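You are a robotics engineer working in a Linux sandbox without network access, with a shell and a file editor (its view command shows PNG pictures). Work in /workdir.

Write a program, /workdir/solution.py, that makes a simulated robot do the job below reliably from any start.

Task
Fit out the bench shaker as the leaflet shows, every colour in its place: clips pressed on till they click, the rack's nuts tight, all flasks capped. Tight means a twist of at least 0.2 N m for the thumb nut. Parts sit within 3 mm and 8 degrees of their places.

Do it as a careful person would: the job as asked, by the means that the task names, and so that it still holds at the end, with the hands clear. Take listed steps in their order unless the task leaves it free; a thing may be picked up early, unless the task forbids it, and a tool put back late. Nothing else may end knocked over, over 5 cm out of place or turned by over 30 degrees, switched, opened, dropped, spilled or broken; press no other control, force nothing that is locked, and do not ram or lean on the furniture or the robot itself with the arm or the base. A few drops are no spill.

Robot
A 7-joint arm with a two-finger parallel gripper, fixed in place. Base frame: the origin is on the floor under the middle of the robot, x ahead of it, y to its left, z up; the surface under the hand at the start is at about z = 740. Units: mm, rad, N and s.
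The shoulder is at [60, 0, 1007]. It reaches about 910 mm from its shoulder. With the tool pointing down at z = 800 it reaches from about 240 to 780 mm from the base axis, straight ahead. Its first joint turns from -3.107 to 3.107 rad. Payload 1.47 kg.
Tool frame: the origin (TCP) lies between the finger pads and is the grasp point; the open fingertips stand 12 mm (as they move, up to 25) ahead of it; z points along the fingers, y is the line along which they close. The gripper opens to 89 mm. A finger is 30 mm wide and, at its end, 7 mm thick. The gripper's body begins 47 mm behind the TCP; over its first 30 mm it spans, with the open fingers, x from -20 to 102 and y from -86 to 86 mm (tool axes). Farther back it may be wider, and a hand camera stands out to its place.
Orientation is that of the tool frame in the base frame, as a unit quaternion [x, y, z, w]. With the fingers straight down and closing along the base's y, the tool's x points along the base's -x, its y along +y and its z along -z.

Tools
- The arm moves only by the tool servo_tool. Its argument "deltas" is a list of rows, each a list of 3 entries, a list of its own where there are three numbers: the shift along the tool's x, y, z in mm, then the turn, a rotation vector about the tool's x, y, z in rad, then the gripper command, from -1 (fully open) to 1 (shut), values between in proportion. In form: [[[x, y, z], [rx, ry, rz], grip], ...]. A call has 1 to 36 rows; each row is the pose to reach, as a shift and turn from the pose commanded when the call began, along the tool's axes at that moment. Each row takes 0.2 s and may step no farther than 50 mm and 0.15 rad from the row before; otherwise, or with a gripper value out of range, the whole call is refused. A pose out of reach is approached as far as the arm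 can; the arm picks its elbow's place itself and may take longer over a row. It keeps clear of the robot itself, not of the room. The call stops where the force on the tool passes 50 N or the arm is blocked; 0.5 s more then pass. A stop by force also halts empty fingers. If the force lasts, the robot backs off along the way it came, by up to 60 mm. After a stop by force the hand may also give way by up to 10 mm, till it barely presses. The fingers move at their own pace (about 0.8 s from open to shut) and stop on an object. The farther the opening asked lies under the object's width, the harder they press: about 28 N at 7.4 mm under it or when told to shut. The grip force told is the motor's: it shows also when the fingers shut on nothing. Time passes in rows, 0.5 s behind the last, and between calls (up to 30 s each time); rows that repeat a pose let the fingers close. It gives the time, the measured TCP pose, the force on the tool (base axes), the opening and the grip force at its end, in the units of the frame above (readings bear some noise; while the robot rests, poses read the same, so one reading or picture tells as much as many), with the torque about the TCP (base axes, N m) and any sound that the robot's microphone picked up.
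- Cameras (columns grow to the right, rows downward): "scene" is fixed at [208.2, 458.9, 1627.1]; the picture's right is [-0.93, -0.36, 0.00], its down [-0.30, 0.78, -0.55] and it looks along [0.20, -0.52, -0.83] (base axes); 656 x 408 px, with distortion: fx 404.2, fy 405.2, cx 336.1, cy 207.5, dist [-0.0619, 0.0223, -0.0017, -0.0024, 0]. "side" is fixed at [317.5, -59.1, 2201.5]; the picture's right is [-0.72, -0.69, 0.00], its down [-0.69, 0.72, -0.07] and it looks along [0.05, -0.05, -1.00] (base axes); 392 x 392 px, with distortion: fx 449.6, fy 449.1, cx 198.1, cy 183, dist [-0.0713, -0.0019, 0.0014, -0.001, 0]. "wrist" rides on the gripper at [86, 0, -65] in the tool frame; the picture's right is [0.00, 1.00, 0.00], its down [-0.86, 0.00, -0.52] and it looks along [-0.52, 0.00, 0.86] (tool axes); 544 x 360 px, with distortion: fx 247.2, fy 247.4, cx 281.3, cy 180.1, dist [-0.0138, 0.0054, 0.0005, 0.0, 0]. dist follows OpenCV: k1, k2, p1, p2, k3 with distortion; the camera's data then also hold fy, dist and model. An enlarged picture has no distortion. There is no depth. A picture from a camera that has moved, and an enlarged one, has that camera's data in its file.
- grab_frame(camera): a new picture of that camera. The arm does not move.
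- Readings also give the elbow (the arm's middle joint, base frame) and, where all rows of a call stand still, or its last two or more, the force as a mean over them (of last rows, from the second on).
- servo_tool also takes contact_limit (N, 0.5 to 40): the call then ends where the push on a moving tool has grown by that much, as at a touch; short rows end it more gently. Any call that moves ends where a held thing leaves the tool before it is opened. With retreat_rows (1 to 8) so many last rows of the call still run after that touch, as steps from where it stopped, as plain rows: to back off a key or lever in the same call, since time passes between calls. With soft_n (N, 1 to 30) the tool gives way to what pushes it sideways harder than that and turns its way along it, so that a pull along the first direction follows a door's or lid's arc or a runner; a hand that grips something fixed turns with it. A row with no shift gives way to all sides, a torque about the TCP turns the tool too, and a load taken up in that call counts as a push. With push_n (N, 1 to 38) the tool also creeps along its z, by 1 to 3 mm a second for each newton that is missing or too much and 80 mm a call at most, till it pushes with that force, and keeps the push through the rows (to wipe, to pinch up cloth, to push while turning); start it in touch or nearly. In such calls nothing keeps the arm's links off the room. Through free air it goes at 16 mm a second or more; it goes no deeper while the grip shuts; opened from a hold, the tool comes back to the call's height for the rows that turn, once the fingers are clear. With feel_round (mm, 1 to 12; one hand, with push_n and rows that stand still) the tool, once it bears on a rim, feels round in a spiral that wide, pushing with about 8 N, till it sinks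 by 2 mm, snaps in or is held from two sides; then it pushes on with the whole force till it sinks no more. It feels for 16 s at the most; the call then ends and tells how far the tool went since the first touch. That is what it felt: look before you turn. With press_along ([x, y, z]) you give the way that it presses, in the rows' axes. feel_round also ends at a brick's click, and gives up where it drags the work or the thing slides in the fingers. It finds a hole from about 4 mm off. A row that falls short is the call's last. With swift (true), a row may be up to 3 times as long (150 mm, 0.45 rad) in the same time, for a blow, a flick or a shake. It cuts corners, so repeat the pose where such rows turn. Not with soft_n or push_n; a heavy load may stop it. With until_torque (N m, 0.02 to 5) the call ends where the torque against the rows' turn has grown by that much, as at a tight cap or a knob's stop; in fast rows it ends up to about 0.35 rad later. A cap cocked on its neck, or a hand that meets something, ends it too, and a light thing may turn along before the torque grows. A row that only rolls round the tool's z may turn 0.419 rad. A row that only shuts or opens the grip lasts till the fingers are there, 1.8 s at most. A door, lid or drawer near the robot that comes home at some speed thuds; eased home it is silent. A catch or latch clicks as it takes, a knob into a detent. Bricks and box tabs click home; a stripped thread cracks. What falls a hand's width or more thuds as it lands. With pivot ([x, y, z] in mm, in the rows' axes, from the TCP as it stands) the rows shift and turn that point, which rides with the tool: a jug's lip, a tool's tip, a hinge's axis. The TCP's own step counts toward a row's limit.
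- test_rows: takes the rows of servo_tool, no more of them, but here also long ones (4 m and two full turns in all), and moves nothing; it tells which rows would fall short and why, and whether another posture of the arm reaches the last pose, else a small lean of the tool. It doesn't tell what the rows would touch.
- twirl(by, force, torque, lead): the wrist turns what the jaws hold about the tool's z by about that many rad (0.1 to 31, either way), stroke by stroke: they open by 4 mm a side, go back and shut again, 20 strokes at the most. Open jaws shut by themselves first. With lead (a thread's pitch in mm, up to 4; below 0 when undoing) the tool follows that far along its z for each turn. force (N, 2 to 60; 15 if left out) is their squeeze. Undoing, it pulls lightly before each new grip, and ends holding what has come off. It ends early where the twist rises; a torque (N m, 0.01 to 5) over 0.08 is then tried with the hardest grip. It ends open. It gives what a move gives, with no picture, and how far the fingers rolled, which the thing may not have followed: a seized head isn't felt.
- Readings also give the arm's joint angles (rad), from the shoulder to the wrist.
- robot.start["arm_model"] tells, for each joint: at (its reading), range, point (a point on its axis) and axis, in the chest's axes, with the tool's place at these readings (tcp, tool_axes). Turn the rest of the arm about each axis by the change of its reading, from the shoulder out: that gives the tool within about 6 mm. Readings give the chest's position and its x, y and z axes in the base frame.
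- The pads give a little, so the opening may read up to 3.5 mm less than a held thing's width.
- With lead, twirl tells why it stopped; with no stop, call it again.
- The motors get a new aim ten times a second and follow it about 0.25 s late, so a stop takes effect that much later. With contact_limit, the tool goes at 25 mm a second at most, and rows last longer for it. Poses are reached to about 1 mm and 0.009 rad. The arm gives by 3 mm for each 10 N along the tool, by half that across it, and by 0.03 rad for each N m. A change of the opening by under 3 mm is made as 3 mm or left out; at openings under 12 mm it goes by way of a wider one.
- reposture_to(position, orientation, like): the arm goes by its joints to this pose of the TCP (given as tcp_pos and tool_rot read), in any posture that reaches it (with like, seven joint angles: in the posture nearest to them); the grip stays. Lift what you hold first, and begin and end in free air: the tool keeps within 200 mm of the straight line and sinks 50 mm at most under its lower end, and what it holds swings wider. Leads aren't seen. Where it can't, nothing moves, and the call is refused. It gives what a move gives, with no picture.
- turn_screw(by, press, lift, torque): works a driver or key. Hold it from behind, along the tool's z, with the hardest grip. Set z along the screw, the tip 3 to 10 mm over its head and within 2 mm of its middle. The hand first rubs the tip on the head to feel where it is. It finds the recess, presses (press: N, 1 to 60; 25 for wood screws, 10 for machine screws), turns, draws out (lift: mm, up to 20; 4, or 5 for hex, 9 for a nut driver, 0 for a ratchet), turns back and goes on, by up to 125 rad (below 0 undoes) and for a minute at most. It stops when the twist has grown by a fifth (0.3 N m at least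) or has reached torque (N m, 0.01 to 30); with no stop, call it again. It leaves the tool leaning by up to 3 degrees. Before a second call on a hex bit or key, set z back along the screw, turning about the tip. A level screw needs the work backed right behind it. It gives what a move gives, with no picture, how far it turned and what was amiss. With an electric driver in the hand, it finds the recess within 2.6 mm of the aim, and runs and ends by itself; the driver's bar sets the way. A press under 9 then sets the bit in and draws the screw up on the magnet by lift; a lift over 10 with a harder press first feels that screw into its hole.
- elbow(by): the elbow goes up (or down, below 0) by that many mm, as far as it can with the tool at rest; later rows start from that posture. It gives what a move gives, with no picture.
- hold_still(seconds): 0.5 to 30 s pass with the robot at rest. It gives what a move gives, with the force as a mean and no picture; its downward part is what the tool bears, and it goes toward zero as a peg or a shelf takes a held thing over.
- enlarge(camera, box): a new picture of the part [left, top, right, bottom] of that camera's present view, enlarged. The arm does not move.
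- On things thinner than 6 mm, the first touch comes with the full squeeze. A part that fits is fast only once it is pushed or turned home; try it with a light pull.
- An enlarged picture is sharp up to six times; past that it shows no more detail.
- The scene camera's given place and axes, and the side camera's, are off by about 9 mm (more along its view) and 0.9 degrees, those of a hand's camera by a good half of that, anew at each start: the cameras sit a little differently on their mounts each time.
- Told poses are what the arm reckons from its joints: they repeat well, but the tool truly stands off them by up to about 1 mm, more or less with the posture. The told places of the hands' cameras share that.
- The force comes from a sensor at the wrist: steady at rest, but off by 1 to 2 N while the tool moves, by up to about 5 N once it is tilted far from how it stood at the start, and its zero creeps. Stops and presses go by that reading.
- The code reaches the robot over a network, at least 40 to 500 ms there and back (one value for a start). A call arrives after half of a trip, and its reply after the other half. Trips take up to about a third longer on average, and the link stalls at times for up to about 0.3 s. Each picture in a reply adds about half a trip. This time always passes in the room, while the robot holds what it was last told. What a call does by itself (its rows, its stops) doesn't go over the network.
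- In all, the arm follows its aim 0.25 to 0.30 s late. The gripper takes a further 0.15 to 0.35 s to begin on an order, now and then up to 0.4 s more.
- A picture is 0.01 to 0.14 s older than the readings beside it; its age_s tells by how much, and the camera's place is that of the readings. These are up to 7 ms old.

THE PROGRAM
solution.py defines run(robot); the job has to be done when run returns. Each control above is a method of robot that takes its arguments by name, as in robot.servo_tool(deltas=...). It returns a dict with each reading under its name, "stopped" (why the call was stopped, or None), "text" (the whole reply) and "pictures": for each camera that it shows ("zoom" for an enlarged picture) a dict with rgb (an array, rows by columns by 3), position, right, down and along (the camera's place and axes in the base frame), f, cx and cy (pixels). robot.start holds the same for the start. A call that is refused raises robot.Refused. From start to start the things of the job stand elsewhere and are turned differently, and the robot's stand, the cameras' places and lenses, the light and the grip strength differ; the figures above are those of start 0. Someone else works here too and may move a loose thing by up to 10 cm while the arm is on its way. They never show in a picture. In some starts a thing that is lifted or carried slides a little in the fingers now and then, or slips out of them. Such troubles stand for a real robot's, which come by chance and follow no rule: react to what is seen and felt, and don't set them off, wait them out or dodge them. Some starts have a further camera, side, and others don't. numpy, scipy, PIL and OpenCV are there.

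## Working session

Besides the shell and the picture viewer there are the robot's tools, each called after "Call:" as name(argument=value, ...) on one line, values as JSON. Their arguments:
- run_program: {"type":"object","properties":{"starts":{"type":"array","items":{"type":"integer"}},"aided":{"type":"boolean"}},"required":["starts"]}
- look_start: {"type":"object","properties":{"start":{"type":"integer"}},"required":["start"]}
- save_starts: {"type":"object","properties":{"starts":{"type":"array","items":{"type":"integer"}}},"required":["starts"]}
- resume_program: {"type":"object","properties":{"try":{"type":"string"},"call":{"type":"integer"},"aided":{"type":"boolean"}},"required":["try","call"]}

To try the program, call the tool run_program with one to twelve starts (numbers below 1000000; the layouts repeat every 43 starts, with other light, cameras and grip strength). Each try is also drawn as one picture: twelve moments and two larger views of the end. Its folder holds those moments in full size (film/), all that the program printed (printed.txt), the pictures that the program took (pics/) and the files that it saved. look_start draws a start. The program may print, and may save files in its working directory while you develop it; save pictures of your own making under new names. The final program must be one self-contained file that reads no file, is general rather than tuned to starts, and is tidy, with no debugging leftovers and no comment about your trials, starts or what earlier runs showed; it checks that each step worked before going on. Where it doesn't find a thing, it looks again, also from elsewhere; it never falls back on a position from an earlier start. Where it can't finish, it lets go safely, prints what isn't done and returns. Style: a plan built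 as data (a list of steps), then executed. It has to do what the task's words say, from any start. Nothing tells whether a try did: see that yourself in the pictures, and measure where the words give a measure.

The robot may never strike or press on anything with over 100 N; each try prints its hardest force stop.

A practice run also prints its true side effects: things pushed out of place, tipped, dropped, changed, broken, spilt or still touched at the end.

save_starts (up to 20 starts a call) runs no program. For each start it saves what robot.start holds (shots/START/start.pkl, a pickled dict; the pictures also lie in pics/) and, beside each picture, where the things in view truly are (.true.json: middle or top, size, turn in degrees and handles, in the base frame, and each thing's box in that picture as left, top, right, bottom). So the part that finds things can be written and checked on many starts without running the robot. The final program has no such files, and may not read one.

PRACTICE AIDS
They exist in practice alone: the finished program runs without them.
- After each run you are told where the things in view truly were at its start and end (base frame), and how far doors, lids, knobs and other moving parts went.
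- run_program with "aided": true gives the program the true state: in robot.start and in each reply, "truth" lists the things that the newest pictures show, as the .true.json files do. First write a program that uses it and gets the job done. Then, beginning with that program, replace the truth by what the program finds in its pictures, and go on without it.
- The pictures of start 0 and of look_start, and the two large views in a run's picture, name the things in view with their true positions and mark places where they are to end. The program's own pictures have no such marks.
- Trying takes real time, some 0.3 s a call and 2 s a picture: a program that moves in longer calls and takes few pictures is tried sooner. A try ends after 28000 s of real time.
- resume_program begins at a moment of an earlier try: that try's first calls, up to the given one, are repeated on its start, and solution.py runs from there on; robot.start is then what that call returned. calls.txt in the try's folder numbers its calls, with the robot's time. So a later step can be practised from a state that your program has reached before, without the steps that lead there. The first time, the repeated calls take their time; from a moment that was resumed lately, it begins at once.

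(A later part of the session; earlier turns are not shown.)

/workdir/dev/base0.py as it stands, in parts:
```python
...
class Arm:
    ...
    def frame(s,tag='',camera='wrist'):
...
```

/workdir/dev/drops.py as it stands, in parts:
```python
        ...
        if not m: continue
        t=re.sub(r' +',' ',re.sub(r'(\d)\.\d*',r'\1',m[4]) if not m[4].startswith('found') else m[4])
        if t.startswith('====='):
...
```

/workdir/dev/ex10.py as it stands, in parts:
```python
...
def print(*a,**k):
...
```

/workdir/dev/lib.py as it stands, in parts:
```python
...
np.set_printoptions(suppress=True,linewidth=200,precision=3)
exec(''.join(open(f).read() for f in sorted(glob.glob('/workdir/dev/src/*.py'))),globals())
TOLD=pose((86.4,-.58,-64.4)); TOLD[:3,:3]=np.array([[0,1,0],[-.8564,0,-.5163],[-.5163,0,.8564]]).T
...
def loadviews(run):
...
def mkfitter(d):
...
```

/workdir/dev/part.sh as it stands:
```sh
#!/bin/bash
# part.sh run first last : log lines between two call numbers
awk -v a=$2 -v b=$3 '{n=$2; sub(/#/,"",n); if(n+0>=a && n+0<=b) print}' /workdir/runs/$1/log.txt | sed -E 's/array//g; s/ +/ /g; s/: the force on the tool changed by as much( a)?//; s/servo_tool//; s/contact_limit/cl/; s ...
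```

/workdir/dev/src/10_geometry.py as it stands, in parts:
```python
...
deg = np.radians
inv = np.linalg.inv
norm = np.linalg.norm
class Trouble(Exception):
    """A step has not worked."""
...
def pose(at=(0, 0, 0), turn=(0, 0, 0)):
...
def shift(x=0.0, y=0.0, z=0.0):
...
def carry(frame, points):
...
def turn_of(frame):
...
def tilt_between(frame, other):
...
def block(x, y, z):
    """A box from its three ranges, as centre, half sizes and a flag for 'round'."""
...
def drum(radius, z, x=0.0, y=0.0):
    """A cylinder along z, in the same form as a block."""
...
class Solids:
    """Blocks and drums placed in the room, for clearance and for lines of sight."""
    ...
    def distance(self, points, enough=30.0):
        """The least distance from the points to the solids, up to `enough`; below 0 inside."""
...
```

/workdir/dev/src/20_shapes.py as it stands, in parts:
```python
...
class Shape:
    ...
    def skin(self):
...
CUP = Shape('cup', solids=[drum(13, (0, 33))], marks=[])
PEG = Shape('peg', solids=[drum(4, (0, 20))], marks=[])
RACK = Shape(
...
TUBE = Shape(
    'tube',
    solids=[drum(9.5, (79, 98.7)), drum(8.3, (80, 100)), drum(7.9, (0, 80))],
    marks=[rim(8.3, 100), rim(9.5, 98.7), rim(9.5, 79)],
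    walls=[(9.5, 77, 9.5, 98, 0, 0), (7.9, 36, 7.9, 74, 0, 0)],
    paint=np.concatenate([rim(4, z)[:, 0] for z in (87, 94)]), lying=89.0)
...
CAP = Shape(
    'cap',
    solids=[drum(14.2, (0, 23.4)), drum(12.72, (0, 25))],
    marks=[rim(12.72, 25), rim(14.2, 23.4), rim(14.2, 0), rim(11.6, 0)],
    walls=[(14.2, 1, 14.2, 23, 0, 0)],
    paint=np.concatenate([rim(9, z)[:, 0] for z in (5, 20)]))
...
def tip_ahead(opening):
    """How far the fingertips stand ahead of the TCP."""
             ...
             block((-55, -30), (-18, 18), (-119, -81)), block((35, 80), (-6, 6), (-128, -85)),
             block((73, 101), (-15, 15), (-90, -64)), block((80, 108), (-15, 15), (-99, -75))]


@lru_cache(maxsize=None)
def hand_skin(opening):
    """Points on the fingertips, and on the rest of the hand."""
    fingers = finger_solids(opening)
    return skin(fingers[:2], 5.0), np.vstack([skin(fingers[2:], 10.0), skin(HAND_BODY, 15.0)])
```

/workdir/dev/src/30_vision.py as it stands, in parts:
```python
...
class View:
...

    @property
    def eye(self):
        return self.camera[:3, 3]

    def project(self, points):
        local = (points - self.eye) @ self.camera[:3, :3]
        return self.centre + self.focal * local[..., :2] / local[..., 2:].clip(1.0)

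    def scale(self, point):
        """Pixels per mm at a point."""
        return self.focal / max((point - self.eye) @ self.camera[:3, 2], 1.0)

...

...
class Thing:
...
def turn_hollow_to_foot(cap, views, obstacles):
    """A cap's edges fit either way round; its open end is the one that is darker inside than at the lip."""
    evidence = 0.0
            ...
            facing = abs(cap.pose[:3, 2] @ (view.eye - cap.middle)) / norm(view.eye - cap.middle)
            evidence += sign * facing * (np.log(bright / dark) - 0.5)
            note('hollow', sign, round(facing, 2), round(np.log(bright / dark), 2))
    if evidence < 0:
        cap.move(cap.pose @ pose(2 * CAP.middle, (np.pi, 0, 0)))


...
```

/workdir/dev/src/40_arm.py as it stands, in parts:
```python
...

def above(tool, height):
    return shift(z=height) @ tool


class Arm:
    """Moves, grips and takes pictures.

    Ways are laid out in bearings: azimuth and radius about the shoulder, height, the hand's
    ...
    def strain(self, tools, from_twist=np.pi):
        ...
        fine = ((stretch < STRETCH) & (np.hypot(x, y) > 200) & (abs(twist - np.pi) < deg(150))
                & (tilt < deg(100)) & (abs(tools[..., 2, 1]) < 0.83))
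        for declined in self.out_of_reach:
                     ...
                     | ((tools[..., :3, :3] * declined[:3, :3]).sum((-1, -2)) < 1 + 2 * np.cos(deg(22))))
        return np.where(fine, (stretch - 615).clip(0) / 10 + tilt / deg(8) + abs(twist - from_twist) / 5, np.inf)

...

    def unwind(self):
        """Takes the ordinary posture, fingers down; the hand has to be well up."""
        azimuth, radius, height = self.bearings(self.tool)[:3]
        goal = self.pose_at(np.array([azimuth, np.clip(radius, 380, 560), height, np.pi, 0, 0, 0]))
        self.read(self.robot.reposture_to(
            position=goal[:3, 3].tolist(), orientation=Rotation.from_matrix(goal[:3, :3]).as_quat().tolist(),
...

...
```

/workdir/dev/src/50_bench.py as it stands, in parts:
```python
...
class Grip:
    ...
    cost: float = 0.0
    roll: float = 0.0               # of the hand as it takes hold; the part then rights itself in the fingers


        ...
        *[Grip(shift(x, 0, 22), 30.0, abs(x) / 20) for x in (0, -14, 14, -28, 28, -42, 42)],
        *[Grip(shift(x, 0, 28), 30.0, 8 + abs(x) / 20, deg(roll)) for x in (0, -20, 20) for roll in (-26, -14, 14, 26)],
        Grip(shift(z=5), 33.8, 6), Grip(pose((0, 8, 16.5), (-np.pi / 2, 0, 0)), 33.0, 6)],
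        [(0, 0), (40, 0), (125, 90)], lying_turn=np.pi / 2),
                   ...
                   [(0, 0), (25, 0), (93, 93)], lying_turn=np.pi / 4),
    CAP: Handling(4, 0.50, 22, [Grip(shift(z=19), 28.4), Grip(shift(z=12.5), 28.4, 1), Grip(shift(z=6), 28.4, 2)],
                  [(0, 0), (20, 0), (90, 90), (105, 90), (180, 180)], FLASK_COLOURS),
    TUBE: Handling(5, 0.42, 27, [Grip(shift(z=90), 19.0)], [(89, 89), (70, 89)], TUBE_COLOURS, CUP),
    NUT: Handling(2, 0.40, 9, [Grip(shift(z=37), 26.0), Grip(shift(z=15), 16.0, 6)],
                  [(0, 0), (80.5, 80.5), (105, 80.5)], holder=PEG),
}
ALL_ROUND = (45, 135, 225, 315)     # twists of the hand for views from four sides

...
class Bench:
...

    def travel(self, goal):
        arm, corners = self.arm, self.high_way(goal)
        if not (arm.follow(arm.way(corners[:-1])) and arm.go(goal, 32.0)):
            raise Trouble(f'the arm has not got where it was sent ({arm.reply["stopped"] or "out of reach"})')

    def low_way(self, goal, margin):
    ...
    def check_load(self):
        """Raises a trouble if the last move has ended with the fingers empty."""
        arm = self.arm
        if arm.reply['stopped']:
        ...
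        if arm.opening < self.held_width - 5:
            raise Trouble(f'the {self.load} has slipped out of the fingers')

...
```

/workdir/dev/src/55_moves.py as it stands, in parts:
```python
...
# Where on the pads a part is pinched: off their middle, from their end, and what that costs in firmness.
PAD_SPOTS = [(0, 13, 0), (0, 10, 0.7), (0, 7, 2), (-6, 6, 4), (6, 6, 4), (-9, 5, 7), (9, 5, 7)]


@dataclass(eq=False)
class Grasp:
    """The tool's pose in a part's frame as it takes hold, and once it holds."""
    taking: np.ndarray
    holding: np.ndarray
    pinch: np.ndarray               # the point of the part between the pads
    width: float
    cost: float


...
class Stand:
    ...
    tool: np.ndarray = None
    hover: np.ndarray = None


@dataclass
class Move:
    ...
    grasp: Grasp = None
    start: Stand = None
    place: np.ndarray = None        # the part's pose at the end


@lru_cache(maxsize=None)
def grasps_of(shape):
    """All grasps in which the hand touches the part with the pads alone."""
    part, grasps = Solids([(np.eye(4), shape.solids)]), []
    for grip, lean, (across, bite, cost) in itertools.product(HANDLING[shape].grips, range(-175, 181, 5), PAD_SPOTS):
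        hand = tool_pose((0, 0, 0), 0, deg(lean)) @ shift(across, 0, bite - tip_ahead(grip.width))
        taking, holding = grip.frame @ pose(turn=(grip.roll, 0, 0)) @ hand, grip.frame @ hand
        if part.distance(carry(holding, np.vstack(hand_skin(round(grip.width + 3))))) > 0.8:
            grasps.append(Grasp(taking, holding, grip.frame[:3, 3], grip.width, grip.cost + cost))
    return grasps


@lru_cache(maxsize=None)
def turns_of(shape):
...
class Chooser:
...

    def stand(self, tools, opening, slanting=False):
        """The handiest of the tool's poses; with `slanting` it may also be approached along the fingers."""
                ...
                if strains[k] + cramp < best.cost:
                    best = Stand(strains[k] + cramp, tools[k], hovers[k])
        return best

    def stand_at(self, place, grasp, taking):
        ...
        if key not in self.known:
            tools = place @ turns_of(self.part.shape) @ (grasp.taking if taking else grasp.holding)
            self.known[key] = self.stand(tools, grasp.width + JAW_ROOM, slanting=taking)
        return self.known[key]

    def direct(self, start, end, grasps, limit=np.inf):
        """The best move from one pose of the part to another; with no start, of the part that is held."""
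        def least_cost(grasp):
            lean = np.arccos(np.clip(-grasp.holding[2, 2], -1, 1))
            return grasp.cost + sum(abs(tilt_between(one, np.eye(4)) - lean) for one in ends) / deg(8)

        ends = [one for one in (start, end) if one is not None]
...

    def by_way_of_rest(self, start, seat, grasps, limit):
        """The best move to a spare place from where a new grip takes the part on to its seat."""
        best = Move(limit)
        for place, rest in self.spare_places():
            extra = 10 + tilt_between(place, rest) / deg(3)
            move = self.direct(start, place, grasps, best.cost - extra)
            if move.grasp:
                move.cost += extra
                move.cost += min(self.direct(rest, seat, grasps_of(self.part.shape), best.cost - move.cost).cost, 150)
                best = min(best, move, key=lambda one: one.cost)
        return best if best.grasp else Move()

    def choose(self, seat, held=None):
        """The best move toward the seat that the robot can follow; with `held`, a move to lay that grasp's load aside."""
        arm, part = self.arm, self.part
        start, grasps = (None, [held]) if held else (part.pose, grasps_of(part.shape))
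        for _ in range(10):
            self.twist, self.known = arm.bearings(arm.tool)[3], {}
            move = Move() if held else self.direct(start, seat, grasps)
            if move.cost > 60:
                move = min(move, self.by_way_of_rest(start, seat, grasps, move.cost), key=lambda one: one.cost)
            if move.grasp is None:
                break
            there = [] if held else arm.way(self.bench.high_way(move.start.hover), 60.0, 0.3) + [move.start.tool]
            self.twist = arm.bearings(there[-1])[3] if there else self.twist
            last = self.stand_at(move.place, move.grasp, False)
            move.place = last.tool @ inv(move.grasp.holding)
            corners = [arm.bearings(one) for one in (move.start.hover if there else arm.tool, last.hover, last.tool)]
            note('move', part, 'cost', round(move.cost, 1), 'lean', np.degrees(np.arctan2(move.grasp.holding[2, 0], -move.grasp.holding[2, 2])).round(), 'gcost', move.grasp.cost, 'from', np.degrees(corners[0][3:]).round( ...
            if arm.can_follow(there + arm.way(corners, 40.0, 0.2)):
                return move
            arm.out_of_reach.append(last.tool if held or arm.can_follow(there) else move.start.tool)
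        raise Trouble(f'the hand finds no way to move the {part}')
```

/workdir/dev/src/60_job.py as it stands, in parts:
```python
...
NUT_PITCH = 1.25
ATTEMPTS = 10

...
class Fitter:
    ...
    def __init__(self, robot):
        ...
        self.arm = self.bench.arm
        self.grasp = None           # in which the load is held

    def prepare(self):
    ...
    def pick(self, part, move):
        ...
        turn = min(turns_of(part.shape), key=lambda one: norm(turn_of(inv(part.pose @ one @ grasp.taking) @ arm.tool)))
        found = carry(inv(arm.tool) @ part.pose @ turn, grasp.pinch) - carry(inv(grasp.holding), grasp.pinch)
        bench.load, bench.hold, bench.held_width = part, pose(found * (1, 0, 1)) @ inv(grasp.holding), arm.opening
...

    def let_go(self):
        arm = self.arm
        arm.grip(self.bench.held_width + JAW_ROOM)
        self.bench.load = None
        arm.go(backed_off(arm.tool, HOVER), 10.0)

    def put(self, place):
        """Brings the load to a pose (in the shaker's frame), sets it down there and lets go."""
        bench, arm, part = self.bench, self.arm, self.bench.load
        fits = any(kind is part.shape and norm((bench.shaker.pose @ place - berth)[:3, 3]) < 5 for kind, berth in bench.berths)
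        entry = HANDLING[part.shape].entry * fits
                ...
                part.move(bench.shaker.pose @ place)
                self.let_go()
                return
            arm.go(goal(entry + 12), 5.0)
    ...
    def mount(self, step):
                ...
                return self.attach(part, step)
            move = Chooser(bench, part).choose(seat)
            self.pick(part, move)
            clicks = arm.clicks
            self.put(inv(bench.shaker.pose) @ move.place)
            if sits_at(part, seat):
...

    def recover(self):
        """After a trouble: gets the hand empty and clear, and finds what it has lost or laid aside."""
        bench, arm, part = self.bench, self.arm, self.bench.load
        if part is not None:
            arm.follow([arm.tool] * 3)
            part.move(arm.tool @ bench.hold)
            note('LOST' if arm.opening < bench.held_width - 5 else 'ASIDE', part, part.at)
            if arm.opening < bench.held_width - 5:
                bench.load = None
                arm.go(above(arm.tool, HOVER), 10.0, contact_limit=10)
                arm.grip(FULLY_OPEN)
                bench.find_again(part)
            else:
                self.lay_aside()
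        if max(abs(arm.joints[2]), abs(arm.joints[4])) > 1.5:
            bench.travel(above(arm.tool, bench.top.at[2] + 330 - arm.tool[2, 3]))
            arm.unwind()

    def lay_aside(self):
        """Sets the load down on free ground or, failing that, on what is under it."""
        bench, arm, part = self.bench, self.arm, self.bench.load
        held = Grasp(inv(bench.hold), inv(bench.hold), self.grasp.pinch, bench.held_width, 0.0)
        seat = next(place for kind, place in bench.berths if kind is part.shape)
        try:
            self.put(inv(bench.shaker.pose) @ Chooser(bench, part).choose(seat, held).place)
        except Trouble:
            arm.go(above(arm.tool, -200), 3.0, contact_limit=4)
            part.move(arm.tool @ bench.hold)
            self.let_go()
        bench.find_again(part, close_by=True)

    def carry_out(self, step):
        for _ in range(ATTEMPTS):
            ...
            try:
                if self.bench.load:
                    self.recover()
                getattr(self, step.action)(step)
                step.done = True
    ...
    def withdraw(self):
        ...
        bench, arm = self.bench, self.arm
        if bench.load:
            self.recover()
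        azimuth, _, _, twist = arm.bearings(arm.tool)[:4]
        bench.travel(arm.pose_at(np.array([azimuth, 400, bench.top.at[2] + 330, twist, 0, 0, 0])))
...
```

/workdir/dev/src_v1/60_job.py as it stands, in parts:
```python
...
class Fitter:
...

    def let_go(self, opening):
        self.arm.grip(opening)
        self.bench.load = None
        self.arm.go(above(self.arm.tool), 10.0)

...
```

View /tmp/a.png

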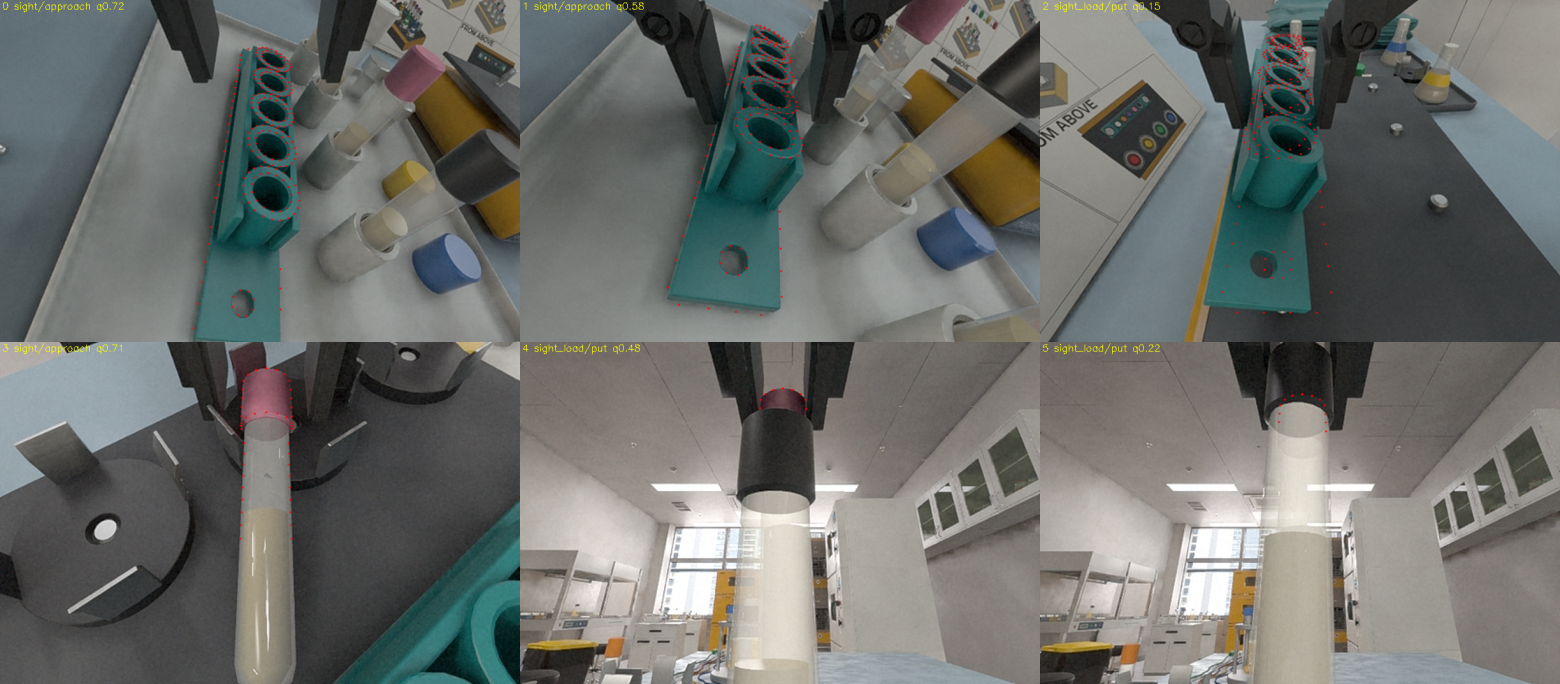

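```bash
cd /workdir && dev/part.sh 020_start55 622 668 230 | grep -v "fallen\|hollow\|shaker q\| load " | head -30; grep -h "move rack" runs/01[67]*/log.txt | cut -c1-120; dev/part.sh 020_start52 712 735 210 | grep -v "fallen\|hollow\|shaker q\| load " | head -8
```

```text
[1708 #623 v157] found green flask 0.62 [ 470.02 -317.64 763.6 ] tilt 99 true-est [1.0, -1.4, -0.6] tilt 102
[1708 #623 v157] ===== mount the green flask
[1708 #623 v157] move green flask cost 24.0 lean 95.0 gcost 2.0 from [140. -0. -4. 0.] to [177. 0. 95. 0.] place [-42. -39. 8.] tilt 0.0
[1727 #628 v158] hover green flask q 0.67 off [-1.73 -0.21 1.32] true-est [0.7, 0.2, -2.1] tilt 102
[1732 #631 v159] low green flask q 0.65 off [-0.55 -0.01 1.46] tool off [-1.79 0.73 0.78]
[1734 #632 v159] grip 22.0 27.7 [-0.3, -0.6, 1.3]
[1753 #637 v161] off [-0.61 -0.35 31.8 ]
[1754 #638 v161]  {'cl': 4} [448.5, -82.8, 919.4] F [0.5, 0.1, 0.9] op 22.0 ['out of reach, approached as far as the arm can: row 2 (row 2: joint 5, 7 at its end ; short by 3.0 mm and 0.017 rad)']
[1756 #639 v161]  {'cl': 8.0} [448.5, -81.5, 903.5] F [0.4, -0.3, 1.0] op 22.0 ['out of reach, approached as far as the arm can: row 8 (row 8: joint 5, 7 at its end ; short by 4.0 mm and 0.0 rad)']
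[1756 #639 v161] down [ 1.5 2.19 14.15] [0.4, -0.3, 1.0] [0.05, 0.15, 0.03]
[1758 #642 v163] off [ 1.09 -1.64 32.84]
[1760 #643 v163]  {'cl': 4} [446.9, -81.9, 922.5] F [0.3, -0.3, 1.1] op 22.0 ['out of reach, approached as far as the arm can: row 1 (row 1: joint 5, 7 at its end ; short by 4.0 mm and 0.017 rad)']
[1760 #645 v165] off [ 1.24 -1.47 32.93]
[1761 #648 v167] off [-0.07 0.26 27.7 ]
[1764 #650 v167]  {'cl': 8.0} [447.8, -81.4, 911.2] F [0.1, -0.4, 1.2] op 22.0 ['out of reach, approached as far as the arm can: row 3 (row 3: joint 5, 7 at its end ; short by 3.0 mm and 0.017 rad)']
[1764 #650 v167] down [ 0.6 1.69 22.4 ] [0.1, -0.4, 1.2] [0.05, 0.18, 0.05]
[1766 #653 v169] off [ 0.69 -0.67 32.31]
[1769 #655 v169]  {'cl': 8.0} [447.1, -82.2, 911.6] F [0.0, -0.4, 1.1] op 22.0 ['out of reach, approached as far as the arm can: row 3 (row 3: joint 5, 7 at its end ; short by 3.0 mm and 0.017 rad)']
[1769 #655 v169] down [-0.54 0.52 22.83] [0.0, -0.4, 1.1] [0.05, 0.17, 0.05]
[1771 #656 v169] TROUBLE the green flask does not go down into its place
[1772 #657 v169] ASIDE green flask [467.43 -87.58 853.62]
[1772 #657 v169] move green flask cost 31.4 lean 97.0 gcost 0.0 from [177. -0. 97. -0.] to [190. -0. 77. -0.] place [ 6.69 -339.82 -59.7 ] tilt 20.0
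[1772 #658 v169] test_rows {}  ['would fall short: row 1.. (row 1: joint 5, 7 at its end ; short by 21.0 mm and 0.017 rad; another posture of the arm reaches the last pose)']
[1772 #658 v169] move green flask cost 31.4 lean 97.0 gcost 0.0 from [177. -0. 97. -0.] to [192. -0. 77. -0.] place [-126.78 -244.51 -59.7 ] tilt 20.0
[1772 #659 v169] test_rows {}  ['would fall short: row 1.. (row 1: joint 5, 7 at its end ; short by 29.0 mm and 0.052 rad; another posture of the arm reaches the last pose)']
[1772 #659 v169] move green flask cost 31.4 lean 97.0 gcost 0.0 from [177. -0. 97. -0.] to [166. -0. 77. -0.] place [ -57.54 -357.3 -59.7 ] tilt 20.0
[1881 #664 v170] off [ 4.62 0.35 10.48]
[1885 #666 v170]  {'cl': 8.0} stopped in row 13 [454.5, -411.0, 822.9] F [-0.2, 0.1, 1.6] op 22.0 []
[1886 #667 v170] down [ 0.84 -0.64 -0.73] [-0.2, 0.2, 1.3] [0.11, 0.05, 0.0]
[149 #56 v18] move rack cost 9.1 lean -0.0 gcost 1.4 from [155.   0.  -0.   0.] to [109.  -0.  -0.   0.] place [52.  0. 
[120 #51 v16] move rack cost 8.9 lean -0.0 gcost 1.4 from [140.  -0.   0.   0.] to [84.  0.  0.  0.] place [52.  0.  0.]
[116 #47 v15] move rack cost 9.4 lean -0.0 gcost 1.4 from [159.  -0.   0.  -0.] to [281.   0.   0.   0.] place [52. -0. 
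[103 #47 v15] move rack cost 8.8 lean -0.0 gcost 1.4 from [320.   0.   0.   0.] to [264.  -0.   0.   0.] place [52. -0. 
[141 #53 v17] move rack cost 9.0 lean -0.0 gcost 1.4 from [158.  -0.   0.   0.] to [112.   0.   0.  -0.] place [52.  0. 
[141 #55 v17] move rack cost 9.0 lean -0.0 gcost 1.4 from [158.  -0.   0.   0.] to [287.  -0.  -0.  -0.] place [52.  0. 
[116 #47 v15] move rack cost 9.1 lean -0.0 gcost 1.4 from [154.  -0.   0.   0.] to [277.  -0.  -0.   0.] place [52. -0. 
[112 #50 v16] move rack cost 8.8 lean -0.0 gcost 1.4 from [160.   0.   0.   0.] to [107.   0.  -0.   0.] place [52. -0. 
[112 #52 v16] move rack cost 8.8 lean -0.0 gcost 1.4 from [160.   0.   0.   0.] to [282.  -0.   0.  -0.] place [52. -0. 
[110 #47 v15] move rack cost 8.6 lean -0.0 gcost 1.4 from [315.  -0.  -0.   0.] to [267.  -0.  -0.   0.] place [52.  0. 
[160 #70 v23] move rack cost 9.4 lean -0.0 gcost 1.4 from [153.   0.  -0.   0.] to [97. -0. -0. -0.] place [52.  0.  0.]
[160 #72 v23] move rack cost 9.4 lean -0.0 gcost 1.4 from [153.   0.  -0.   0.] to [272.   0.   0.   0.] place [52.  0. 
[107 #47 v15] move rack cost 9.0 lean -0.0 gcost 1.4 from [154.   0.   0.  -0.] to [97. -0.  0.  0.] place [52.  0. -0.]
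[107 #49 v15] move rack cost 9.0 lean -0.0 gcost 1.4 from [154.   0.   0.  -0.] to [272.   0.  -0.   0.] place [52.  0. 
[2062 #713 v179] off [-1.19 0.44 33.46]
[2065 #716 v181] off [ 0.41 -0.08 28.17]
[2068 #718 v181]  {'cl': 8.0} stopped in row 5 [484.5, 295.2, 922.8] F [0.2, -1.0, 1.7] op 28.1 []
[2069 #719 v181] down [-0.22 -0.4 23.55] [0.4, -0.7, 1.2] [-0.12, 0.09, 0.09]
[2071 #722 v183] off [-0.78 -0.07 33.72]
[2075 #724 v183]  {'cl': 8.0} stopped in row 6 [484.2, 294.1, 922.6] F [0.3, -0.6, 1.5] op 28.1 []
[2076 #725 v183] down [ 0.08 0.05 23.27] [0.2, -0.8, 0.9] [-0.11, 0.06, 0.1]
[2078 #728 v185] off [ 0.32 0.31 33.61]
```

```bash
cd /workdir && grep -h "hollow\|found.*cap" runs/020_start52/log.txt | cut -c1-130 | head -12; cp -r dev/src dev/src_020; python3 - <<'E'
import re
def sub(f,a,b,n=1):
    p='/workdir/dev/src/'+f; s=open(p).read(); assert s.count(a)>=1,(f,a); assert n==0 or s.count(a)==n,(f,a,s.count(a)); open(p,'w').write(s.replace(a,b))
open('/workdir/dev/ed.py','w').write('''def sub(f,a,b,n=1):
    import glob
    p=glob.glob('/workdir/dev/src/'+f+'*')[0]; s=open(p).read(); assert s.count(a)>=1,(f,a); assert n==0 or s.count(a)==n,(f,a,s.count(a)); open(p,'w').write(s.replace(a,b))
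''')
exec(open('/workdir/dev/ed.py').read())
sub('20',"drum(4, (0, 20))], marks=[])","drum(3, (0, 12))], marks=[])")
sub('20',"""block((80, 108), (-15, 15), (-99, -75))]
""","""block((80, 108), (-15, 15), (-99, -75))]
WRIST = [drum(105, (-310, -205))]
""")
sub('20',"skin(HAND_BODY, 15.0)])","skin(HAND_BODY, 15.0), skin(WRIST, 30.0)])")
# arm
sub('40',"""def above(tool, height):
    return shift(z=height) @ tool
""","""def above(tool, height):
    return shift(z=height) @ tool


def tilt_cost(tilt):
    return tilt / deg(8) + (tilt / deg(30)) ** 3
""")
sub('40',"(tilt < deg(100))","(tilt < deg(78))")
sub('40',"/ 10 + tilt / deg(8) +","/ 10 + tilt_cost(tilt) +")
sub('40','''    def unwind(self):
        """Takes the ordinary posture, fingers down; the hand has to be well up."""
        azimuth, radius, height = self.bearings(self.tool)[:3]
        goal = self.pose_at(np.array([azimuth, np.clip(radius, 380, 560), height, np.pi, 0, 0, 0]))
''','''    def is_wound(self):
        return max(abs(self.joints[2]), abs(self.joints[4])) > 1.5 or self.joints[5] < -0.3

    def unwind(self, height):
        """Rises to a height and takes the ordinary posture there, fingers down."""
        for _ in range(20):
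            bearings = self.bearings(self.tool)
            if bearings[2] > height - 10:
                break
            bearings[1] -= np.clip(bearings[1] - 400, 0, 60) * (bearings[2] > height - 130)
            bearings[2] += 40
            self.go(self.pose_at(bearings))
        if self.tool[2, 3] < height - 70:
            raise Trouble('the arm cannot rise')
        azimuth = self.bearings(self.tool)[0]
        goal = self.pose_at(np.array([azimuth, 400, height, np.pi, 0, 0, 0]))
''')
# bench
sub('50',"""    roll: float = 0.0               # of the hand as it takes hold; the part then rights itself in the fingers
""","""    firm: bool = True               # if not, the part may turn in the fingers, so it is only taken to free ground


def askew_grips(centre, width, height, rolls):
    \"\"\"Grips across the corners of a part whose sides the fingers cannot get at squarely.\"\"\"
    return [Grip(pose(centre, (roll, 0, 0)), width * np.cos(roll) + height * abs(np.sin(roll)), 6, False)
            for roll in deg([*rolls, *np.negative(rolls)])]
""")
sub('50',"""        *[Grip(shift(x, 0, 28), 30.0, 8 + abs(x) / 20, deg(roll)) for x in (0, -20, 20) for roll in (-26, -14, 14, 26)],
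""","""        *[grip for x in (0, -20, 20) for grip in askew_grips((x, 0, 24), 30.0, 14.0, (14, 26))],
""")
sub('50',"""    CAP: Handling(4, 0.50, 22, [Grip(shift(z=19), 28.4), Grip(shift(z=12.5), 28.4, 1), Grip(shift(z=6), 28.4, 2)],
                  [(0, 0), (20, 0), (90, 90), (105, 90), (180, 180)], FLASK_COLOURS),
    TUBE: Handling(5, 0.42, 27, [Grip(shift(z=90), 19.0)], [(89, 89), (70, 89)], TUBE_COLOURS, CUP),
""","""    CAP: Handling(4, 0.50, 22, [Grip(shift(z=19), 28.4), Grip(shift(z=12.5), 28.4, 1), Grip(shift(z=6), 28.4, 2),
                                *askew_grips(CAP.middle, 28.4, 25.0, (22, 45, 68, 90))],
                  [(0, 0), (20, 0), (90, 90), (105, 90), (180, 180)], FLASK_COLOURS),
    TUBE: Handling(5, 0.42, 27, [Grip(shift(z=90), 19.0), *[Grip(shift(z=z), 15.8, 5) for z in (65, 52, 38, 24)]],
                   [(89, 89), (70, 89)], TUBE_COLOURS, CUP),
""")
sub('50',"""    def travel(self, goal):
        arm, corners = self.arm, self.high_way(goal)
        if not (arm.follow(arm.way(corners[:-1])) and arm.go(goal, 32.0)):
            raise Trouble(f'the arm has not got where it was sent ({arm.reply["stopped"] or "out of reach"})')
""","""    def straighten(self):
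        \"\"\"Unwinds the arm if it has wound itself up; returns whether it had.\"\"\"
        if wound := self.arm.is_wound():
            self.arm.unwind(self.top.at[2] + CLEAR_HEIGHT)
        return wound

    def travel(self, goal):
        arm = self.arm
        self.straighten()
        for _ in range(2):
            if arm.follow(arm.way(self.high_way(goal)[:-1])) and arm.go(goal, 32.0):
                return
            why = arm.reply['stopped'] or 'out of reach'
            if not self.straighten():
                break
        raise Trouble(f'the arm has not got where it was sent ({why})')
""")
sub('50',"ALL_ROUND = (45,","CLEAR_HEIGHT = 330.0                # over the bench, where the hand is clear of everything\nALL_ROUND = (45,")
sub('50',"""        \"\"\"Raises a trouble if the last move has ended with the fingers empty.\"\"\"
""","""        \"\"\"Raises a trouble if the last move has ended with the fingers empty, or the load turned in them.\"\"\"
""")
sub('50',"""            raise Trouble(f'the {self.load} has slipped out of the fingers')""","""            raise Trouble(f'the {self.load} has slipped')""")
# moves
sub('55','''    """The tool's pose in a part's frame as it takes hold, and once it holds."""
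    taking: np.ndarray
    holding: np.ndarray
    pinch: np.ndarray               # the point of the part between the pads
    width: float
    cost: float
''','''    """A grip, with the tool's pose in the part's frame."""
    grip: Grip
    tool: np.ndarray
    cost: float = 0.0
''')
sub('55',"""    hover: np.ndarray = None
""","""    hover: np.ndarray = None
    opening: float = 0.0
""")
sub('55',"""        hand = tool_pose((0, 0, 0), 0, deg(lean)) @ shift(across, 0, bite - tip_ahead(grip.width))
        taking, holding = grip.frame @ pose(turn=(grip.roll, 0, 0)) @ hand, grip.frame @ hand
        if part.distance(carry(holding, np.vstack(hand_skin(round(grip.width + 3))))) > 0.8:
            grasps.append(Grasp(taking, holding, grip.frame[:3, 3], grip.width, grip.cost + cost))
""","""        tool = grip.frame @ tool_pose((0, 0, 0), 0, deg(lean)) @ shift(across, 0, bite - tip_ahead(grip.width))
        if part.distance(carry(tool, np.vstack(hand_skin(round(grip.width + 3))))) > 0.8:
            grasps.append(Grasp(grip, tool, grip.cost + cost))
""")
sub('55',"tools[k], hovers[k])","tools[k], hovers[k], opening)")
sub('55',"""            tools = place @ turns_of(self.part.shape) @ (grasp.taking if taking else grasp.holding)
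            self.known[key] = self.stand(tools, grasp.width + JAW_ROOM, slanting=taking)
        return self.known[key]
""","""            tools = place @ turns_of(self.part.shape) @ grasp.tool
            self.known[key] = self.stand(tools, grasp.grip.width + self.jaw_room, slanting=taking)
        return self.known[key]
""")
sub('55',"""            lean = np.arccos(np.clip(-grasp.holding[2, 2], -1, 1))
            return grasp.cost + sum(abs(tilt_between(one, np.eye(4)) - lean) for one in ends) / deg(8)
""","""            lean = np.arccos(np.clip(-grasp.tool[2, 2], -1, 1))
            return grasp.cost + sum(tilt_cost(abs(tilt_between(one, np.eye(4)) - lean)) for one in ends)
""")
sub('55',"grasp.holding","grasp.tool",0)
E
grep -n "taking\|holding\|\.pinch\|grasp.width\|330" dev/src/5*.py dev/src/6*.py | cut -c1-170
```

```text
[2025 #700 v175] hollow -1 0.05 0.29
[2025 #700 v175] hollow 1 0.22 0.45
[2025 #700 v175] found green cap 0.78 [640.16 337.14 827.87] tilt 92 true-est [0.8, -0.1, 0.1] tilt 88
[2174 #756 v190] hollow -1 0.33 0.09
[2174 #756 v190] hollow 1 0.47 0.39
[2174 #756 v190] hollow 1 0.34 0.73
[2174 #756 v190] hollow -1 0.45 0.13
[2174 #756 v190] found green cap 0.82 [605.64  72.5  758.73] tilt 90 true-est [0.4, -0.5, -0.7] tilt 90
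[2336 #819 v205] hollow -1 0.27 -0.09
[2336 #819 v205] hollow -1 0.5 0.18
[2336 #819 v205] hollow 1 0.49 0.45
[2336 #819 v205] found yellow cap 0.73 [461.67 420.05 828.66] tilt 90 true-est [0.3, -0.1, -0.7] tilt 90
dev/src/50_bench.py:48:CLEAR_HEIGHT = 330.0                # over the bench, where the hand is clear of everything
dev/src/50_bench.py:221:            self.travel(arm.pose_at(np.array([deg(azimuth), 330, level + 330, deg(32), 0, deg(-5), 0])))
dev/src/50_bench.py:336:            views = [self.survey(centre + (0, 0, 25), (extent, 0.8 * extent, 25), twists, 20, 330) for centre in sides]
dev/src/55_moves.py:84:    def stand_at(self, place, grasp, taking):
dev/src/55_moves.py:85:        key = place.tobytes(), grasp, taking, self.twist
dev/src/55_moves.py:88:            self.known[key] = self.stand(tools, grasp.grip.width + self.jaw_room, slanting=taking)
dev/src/60_job.py:80:        arm.grip(move.grasp.width + JAW_ROOM)
dev/src/60_job.py:105:        if abs(arm.opening - grasp.width) > 4.5:
dev/src/60_job.py:106:            arm.grip(grasp.width + JAW_ROOM)
dev/src/60_job.py:110:        turn = min(turns_of(part.shape), key=lambda one: norm(turn_of(inv(part.pose @ one @ grasp.taking) @ arm.tool)))
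dev/src/60_job.py:111:        found = carry(inv(arm.tool) @ part.pose @ turn, grasp.pinch) - carry(inv(grasp.holding), grasp.pinch)
dev/src/60_job.py:112:        bench.load, bench.hold, bench.held_width = part, pose(found * (1, 0, 1)) @ inv(grasp.holding), arm.opening
dev/src/60_job.py:262:            bench.travel(above(arm.tool, bench.top.at[2] + 330 - arm.tool[2, 3]))
dev/src/60_job.py:268:        held = Grasp(inv(bench.hold), inv(bench.hold), self.grasp.pinch, bench.held_width, 0.0)
dev/src/60_job.py:330:        bench.travel(arm.pose_at(np.array([azimuth, 400, bench.top.at[2] + 330, twist, 0, 0, 0])))
```

```bash
cd /workdir && python3 - <<'E'
import glob,re
for f in sorted(glob.glob('runs/0[12]*/log.txt')):
    cur=[]
    for l in open(f):
        if ' hollow ' in l: cur.append(' '.join(l.split()[-3:]))
        elif 'found' in l and 'cap' in l and cur:
            t=re.search(r'tilt (\d+)',l)[1]
            print(f.split('/')[1],l.split()[4],'t',t,'|'.join(cur) if t!='0' else [c.split()[-1] for c in cur]); cur=[]
E
```

```text
020_start45 blue t 180 1 0.82 1.27|1 0.94 1.15|1 0.94 0.82|1 0.82 0.96
020_start45 blue t 90 1 0.23 0.6|-1 0.09 0.1|-1 0.03 0.16|1 0.49 0.91
020_start45 blue t 89 1 0.05 0.3
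020_start45 blue t 180 1 0.85 1.24|1 0.84 0.93|1 0.81 1.33|1 0.82 1.28
020_start45 blue t 90 -1 0.51 0.08|-1 0.33 -0.02|1 0.45 0.37|1 0.26 0.25
020_start45 green t 0 ['-0.15', '-0.13', '-0.11', '-0.1']
020_start45 yellow t 0 ['0.02', '-0.02', '-0.06', '-0.07']
020_start47 yellow t 90 1 0.5 0.87|1 0.26 0.54|-1 0.51 0.12|-1 0.27 0.14
020_start51 blue t 0 ['-0.05', '0.01', '-0.09', '-0.13']
020_start51 green t 0 ['-0.14', '-0.07', '-0.33', '-0.21']
020_start51 yellow t 0 ['-0.08', '-0.04', '-0.15', '-0.12']
020_start51 red t 90 1 0.48 0.84|1 0.33 0.73|-1 0.46 0.01|-1 0.32 0.0
020_start52 green t 92 -1 0.05 0.29|1 0.22 0.45
020_start52 green t 90 -1 0.33 0.09|1 0.47 0.39|1 0.34 0.73|-1 0.45 0.13
020_start52 yellow t 90 -1 0.27 -0.09|-1 0.5 0.18|1 0.49 0.45
020_start55 blue t 0 ['-0.06', '-0.13', '-0.08', '-0.13']
020_start55 green t 90 -1 0.22 0.31|1 0.5 0.4|-1 0.5 0.47
020_start55 red t 0 ['0.01', '-0.0', '-0.03', '-0.03']
020_start59 green t 0 ['-0.11', '-0.19']
020_start59 yellow t 90 1 0.53 0.97|1 0.24 1.14
020_start59 yellow t 90 1 0.25 1.19|1 0.53 0.98
020_start59 yellow t 90 1 0.53 0.92|1 0.24 1.11
020_start59 yellow t 90 -1 0.53 0.38|-1 0.22 0.07|1 0.54 0.79|1 0.22 0.75
020_start60 blue t 0 ['-0.05', '-0.16', '-0.09', '0.03']
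020_start60 yellow t 0 ['-0.04', '-0.03']
020_start60 red t 0 ['-0.0', '-0.06', '0.05', '0.03']
```

```bash
cd /workdir && python3 - <<'E'
exec(open('/workdir/dev/ed.py').read())
sub('20','''    """Points on the fingertips, and on the rest of the hand."""''','''    """Points on the fingertips, on the rest of the hand, and round the wrist."""''')
sub('20',"skin(HAND_BODY, 15.0), skin(WRIST, 30.0)])","skin(HAND_BODY, 15.0)]), skin(WRIST, 30.0)")
sub('30','''    """A cap's edges fit either way round; its open end is the one that is darker inside than at the lip."""''','''    """A cap's edges fit almost as well the wrong way round; its open end is darker inside than at the lip."""''')
sub('30',"(np.log(bright / dark) - 0.5)","(np.log(bright / dark) - 0.4)")
sub('30',"    if evidence < 0:","    if evidence < -0.15:")
p='/workdir/dev/src/55_moves.py'; s=open(p).read()
a=s.index("@lru_cache(maxsize=None)\ndef grasps_of"); b=s.index("@lru_cache(maxsize=None)\ndef turns_of")
s=s[:a]+'''@lru_cache(maxsize=None)
def grasps_of(shape, firm=True):
    """The firm grasps, or the others, in which the hand touches the part with the pads alone."""
    part, grasps = Solids([(np.eye(4), shape.solids)]), []
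    grips = [grip for grip in HANDLING[shape].grips if grip.firm == firm]
    for grip, lean, (across, bite, cost) in itertools.product(grips, range(180, -180, -5 if firm else -15), PAD_SPOTS):
        tool = grip.frame @ tool_pose((0, 0, 0), 0, deg(lean)) @ shift(across, 0, bite - tip_ahead(grip.width))
        if all(part.distance(carry(tool, points)) > 0.8 for points in hand_skin(round(grip.width + 3))):
            grasps.append(Grasp(grip, tool, grip.cost + cost))
    return grasps


'''+s[b:]
a=s.index("    def stand(self"); b=s.index("    def direct(self")
s=s[:a]+'''    def cramp(self, tool, opening):
        """How short of room the hand is in a pose; infinite if it may touch something."""
        cost = 0.0
        for clear, (least, ample, leniency) in zip(self.room(tool, opening), CLEARANCES):
            if clear < least:
                return np.inf
            cost += max(ample - clear, 0) ** 2 / leniency
        return cost

    def stand(self, tools, opening, taking=False):
        """The handiest of the tool's poses; one for taking a part may also be approached along the fingers."""
        best = Stand()
        for hovers, extra in [(backed_off(tools, HOVER), 0), (tools @ shift(z=-HOVER), 6)][:1 + taking]:
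            strains = extra + (self.arm.strain(tools, self.twist) + self.arm.strain(hovers, self.twist)) / 2
            strains -= 0 if taking else 8 * tools[:, 2, 0].clip(None, 0)        # a camera that hangs low sees little
            for k in np.argsort(strains):
                cramp = 0.0
                for share in (0, 0.5, 1):
                    if strains[k] + cramp < best.cost:
                        cramp = max(cramp, self.cramp(tools[k] + share * (hovers[k] - tools[k]), opening))
                if strains[k] + cramp < best.cost:
                    best = Stand(strains[k] + cramp, tools[k], hovers[k], opening)
        return best

    def stand_at(self, place, grasp, taking):
        """The handiest stand for a grasp on the part in a pose; the fingers open less far where room is short."""
        key = place.tobytes(), grasp, taking, self.twist
        if key not in self.known:
            tools = place @ turns_of(self.part.shape) @ grasp.tool
            stands = [self.stand(tools, grasp.grip.width + JAW_ROOM / 2, taking)]
            stands[0].cost += 8
            if stands[0].cost < np.inf:
                stands.append(self.stand(tools, grasp.grip.width + JAW_ROOM, taking))
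            self.known[key] = cheapest(stands)
        return self.known[key]

'''+s[b:]
s=s.replace("""(-9, 5, 7), (9, 5, 7)]
""","""(-9, 5, 7), (9, 5, 7)]
# For the fingertips, the hand and the wrist: the least room, ample room, and how little a lack of it counts.
CLEARANCES = [(1.2, 7, 3), (2, 14, 8), (2, 25, 40)]
""")
s=s.replace("""    start: Stand = None
    place""","""    start: Stand = None
    end: Stand = None
    place""")
s=s.replace("""    place: np.ndarray = None        # the part's pose at the end

""","""
    @property
    def place(self):
        \"\"\"The part's pose at the end.\"\"\"
        return self.end.tool @ inv(self.grasp.tool)


def cheapest(options):
    return min(options, key=lambda option: option.cost)

""")
s=s.replace("grasp, first, last.tool @ inv(grasp.tool))","grasp, first, last)")
a=s.index("    def by_way_of_rest")
s=s[:a]+'''    def by_way_of_rest(self, start, seat, grasps, limit):
        """The best move to a spare place from where a new grip takes the part on to its seat."""
        if start is not None:
            grasps = [one for one in grasps if one.cost + self.stand_at(start, one, True).cost < limit]
        best = Move(limit)
        for place, rest in self.spare_places():
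            extra = 10 + tilt_between(place, rest) / deg(3)
            move = self.direct(start, place, grasps, best.cost - extra)
            if move.grasp:
                move.cost += extra
                move.cost += min(self.direct(rest, seat, grasps_of(self.part.shape), best.cost - move.cost).cost, 150)
                best = cheapest([best, move])
        return best if best.grasp else Move()

    def best_move(self, seat, held):
        if held:
            return self.by_way_of_rest(None, seat, [held], np.inf)
        start, shape = self.part.pose, self.part.shape
        move = self.direct(start, seat, grasps_of(shape))
        for firm, worth in ((True, 50), (False, 80)):
            if move.cost > worth:
                move = cheapest([move, self.by_way_of_rest(start, seat, grasps_of(shape, firm), move.cost)])
        return move

    def choose(self, seat, held=None):
        """The best move toward the seat that the robot can follow; with `held`, one to lay that grasp's load aside."""
        arm, part = self.arm, self.part
        for _ in range(10):
            self.twist, self.known = arm.bearings(arm.tool)[3], {}
            move = self.best_move(seat, held)
            if move.grasp is None:
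                break
            there = [] if held else arm.way(self.bench.high_way(move.start.hover), 60.0, 0.3) + [move.start.tool]
            self.twist = arm.bearings(there[-1])[3] if there else self.twist
            move.end = self.stand_at(move.place, move.grasp, False)
            onward = (move.start.hover if there else arm.tool, move.end.hover, move.end.tool)
            corners = [arm.bearings(one) for one in onward]
            note('move', part, 'cost', round(move.cost, 1), 'lean', np.degrees(np.arctan2(move.grasp.tool[2, 0], -move.grasp.tool[2, 2])).round(), 'gcost', move.grasp.cost, 'firm' * move.grasp.grip.firm, 'jaw', round(move.start.opening - move.grasp.grip.width), 'from', np.degrees(corners[0][3:]).round(), 'to', np.degrees(corners[2][3:]).round(), 'place', (inv(self.bench.shaker.pose) @ move.place)[:3, 3], 'tilt', np.degrees(tilt_between(move.place, np.eye(4))).round())
            if arm.can_follow(there + arm.way(corners, 40.0, 0.2)):
                return move
            arm.out_of_reach.append(move.end.tool if held or arm.can_follow(there) else move.start.tool)
        raise Trouble(f'the hand finds no way to move the {part}')


'''
open(p,'w').write(s)
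# job
sub('60',"arm.grip(move.grasp.width + JAW_ROOM)","arm.grip(move.start.opening)")
sub('60',"""        if abs(arm.opening - grasp.width) > 4.5:
            arm.grip(grasp.width + JAW_ROOM)
""","""        if not -3.5 < grasp.grip.width - arm.opening < (4.5 if grasp.grip.firm else 16):
            arm.grip(move.start.opening)
""")
sub('60',"""        turn = min(turns_of(part.shape), key=lambda one: norm(turn_of(inv(part.pose @ one @ grasp.taking) @ arm.tool)))
        found = carry(inv(arm.tool) @ part.pose @ turn, grasp.pinch) - carry(inv(grasp.holding), grasp.pinch)
        bench.load, bench.hold, bench.held_width = part, pose(found * (1, 0, 1)) @ inv(grasp.holding), arm.opening
        self.grasp = grasp
""","""        turn = min(turns_of(part.shape), key=lambda one: norm(turn_of(inv(part.pose @ one @ grasp.tool) @ arm.tool)))
        off = ((inv(arm.tool) @ part.pose @ turn - inv(grasp.tool)) @ grasp.grip.frame)[:3, 3]
        bench.load, bench.hold, bench.held_width = part, pose(off * (1, 0, 1)) @ inv(grasp.tool), arm.opening
""")
sub('60',"        self.grasp = None           # in which the load is held\n","")
sub('60',"""    def let_go(self):
        arm = self.arm
        arm.grip(self.bench.held_width + JAW_ROOM)
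""","""    def let_go(self, opening):
        arm = self.arm
        arm.grip(opening)
""")
sub('60','''    def put(self, place):
        """Brings the load to a pose (in the shaker's frame), sets it down there and lets go."""
        bench, arm, part = self.bench, self.arm, self.bench.load
''','''    def put(self, move):
        """Brings the load to the end of a move, sets it down there and lets go."""
        bench, arm, part = self.bench, self.arm, self.bench.load
        place = inv(bench.shaker.pose) @ move.place
''')
sub('60',"""                self.let_go()
                return""","""                self.let_go(max(move.end.opening, arm.opening + 5))
                return""")
sub('60',"""            move = Chooser(bench, part).choose(seat)
""","""            bench.straighten()
            move = Chooser(bench, part).choose(seat)
""")
sub('60',"self.put(inv(bench.shaker.pose) @ move.place)","self.put(move)")
p='/workdir/dev/src/60_job.py'; s=open(p).read()
a=s.index("    def recover(self)"); b=s.index("    def carry_out")
s=s[:a]+'''    def recover(self):
        """After a trouble: gets the hand empty and clear, and finds what it has lost or laid aside."""
        bench, arm, part = self.bench, self.arm, self.bench.load
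        if part is None:
            return
        arm.follow([arm.tool] * 3)
        part.move(arm.tool @ bench.hold)
        note('LOST' if arm.opening < 5 else 'ASIDE', part, part.at)
        if arm.opening > 5:
            self.lay_aside()
        lost, bench.load = bench.load, None
        if lost:
            arm.go(above(arm.tool, HOVER), 10.0, contact_limit=10)
            arm.grip(FULLY_OPEN)
        bench.find_again(part, close_by=not lost)

    def lay_aside(self):
        """Sets the load down on free ground or, failing that, on what is under it."""
        bench, arm, part = self.bench, self.arm, self.bench.load
        bench.held_width = arm.opening
        held = Grasp(Grip(np.eye(4), arm.opening), inv(bench.hold))
        seat = next(place for kind, place in bench.berths if kind is part.shape)
        try:
            self.put(Chooser(bench, part).choose(seat, held))
        except Trouble:
            if arm.opening > 5:
                arm.go(above(arm.tool, -200), 3.0, contact_limit=4)
                part.move(arm.tool @ bench.hold)
                self.let_go(arm.opening + JAW_ROOM / 2)

'''+s[b:]
s=s.replace("""                if self.bench.load:
                    self.recover()
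""","""                self.recover()
""").replace("""        if bench.load:
            self.recover()
""","""        self.recover()
""").replace("bench.top.at[2] + 330","bench.top.at[2] + CLEAR_HEIGHT").replace("ATTEMPTS = 10","ATTEMPTS = 7")
open(p,'w').write(s)
E
cat > /tmp/t8.py <<'E'
exec(open('/workdir/dev/lib.py').read())
# offline: plan the moves for parts that lay badly
cases=[]
import re
for run in ('020_start45','020_start47','020_start51','020_start55','020_start57','020_start59','020_start60'):
    V=None; seen=set()
    for l in open(f'/workdir/runs/{run}/log.txt'):
        m=re.match(r'\[\d+ #\d+ v(\d+)\] found (.*?) 0\.\d+ \[(.*?)\] tilt (\d+)',l)
        if m and int(m[4])>15:
            V=V or loadviews(run); i=int(m[1]); mid=np.array(m[3].split(),float)
            if i+1>=len(V): print('no state',run,i); continue
            d=dict(V[i+1],pic=None); d['tool']=V[i]['tool']
            key=(m[2],tuple((mid/15).round()))
            if key in seen: continue
            seen.add(key); cases.append((run,i,m[2],mid,int(m[4]),d))
pickle.dump(cases,open('/tmp/cases.pkl','wb')); print(len(cases))
E
python3 /tmp/t8.py
cat > /tmp/t9.py <<'E'
exec(open('/workdir/dev/lib.py').read())
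import re
def note(*a): print('    ',re.sub(r' +',' ',re.sub(r'(\d)\.\d*',r'\1',' '.join(map(str,a[2:])))))
cases=pickle.load(open('/tmp/cases.pkl','rb'))
for k,(run,i,name,mid,tilt,d) in enumerate(cases):
    if len(sys.argv)>1 and str(k) not in sys.argv[1:]: continue
    f=mkfitter(d); b=f.bench; b.load=None
    part=min((p for p in b.parts if str(p)==name),key=lambda p:norm(p.middle-mid))
    steps=[s for s in make_plan(('white','orange','purple','pink','black'),FLASK_COLOURS) if s.action=='mount' and s.shape is part.shape and s.colour==part.colour and not any(o is not part and o.shape is s.shape and norm((o.at-f.seat_of(s)[:3,3])[:2])<5 for o in b.parts)]
    print(k,run,i,name,'tilt',tilt,carry(inv(b.shaker.pose),part.middle).round(),end=''); t=time.time()
    try: Chooser(b,part).choose(f.seat_of(steps[0]))
    except Trouble as e: print('  ',e)
    if time.time()-t>8: print('     t',round(time.time()-t))
E
python3 /tmp/t9.py
```

```text
27
Still running in the background as job /tmp/bash_jobs.1000/f9f03c1bac87 (pid 2847).
```

```bash
cd /workdir && kill -- -$(cat /tmp/bash_jobs.1000/f9f03c1bac87/pid); timeout 400 python3 -u -m cProfile -o /tmp/prof /tmp/t9.py 0 1 2 3 4; python3 -c "
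import pstats; pstats.Stats('/tmp/prof').sort_stats('cumtime').print_stats(18)" | tail -22 | cut -c1-130
```

```text
0 020_start45 49 nut tilt 100 [ 14. 186. -53.]     cost 43 lean -100 gcost 4 firm jaw 13 from [72 0 -0 -0] to [ 90 0 -19 0] place [ 5 89 7] tilt 80
     t 76
1 020_start45 56 nut tilt 80 [  2. 108.  12.]     cost 25 lean 65 gcost 2 firm jaw 13 from [238 1 -15 -0] to [122 -0 65 -0] place [52 93 13] tilt 0
2 020_start45 189 blue flask tilt 95 [  37. -204.  -47.]     cost 59 lean -105 gcost 2 firm jaw 13 from [101 0 -10 -0] to [223 0 -3 0] place [ -80 -275 -43] tilt 102
     t 78
3 020_start45 204 blue cap tilt 180 [  6. 107.  12.]Traceback (most recent call last):
  File "<string>", line 2, in <module>
    import pstats; pstats.Stats('/tmp/prof').sort_stats('cumtime').print_stats(18)
                   ~~~~~~~~~~~~^^^^^^^^^^^^^
    self.init(arg)
    ~~~~~~~~~^^^^^
    self.load_stats(arg)
    ~~~~~~~~~~~~~~~^^^^^
    with open(arg, 'rb') as f:
         ~~~~^^^^^^^^^^^
FileNotFoundError: [Errno 2] No such file or directory: '/tmp/prof'
```

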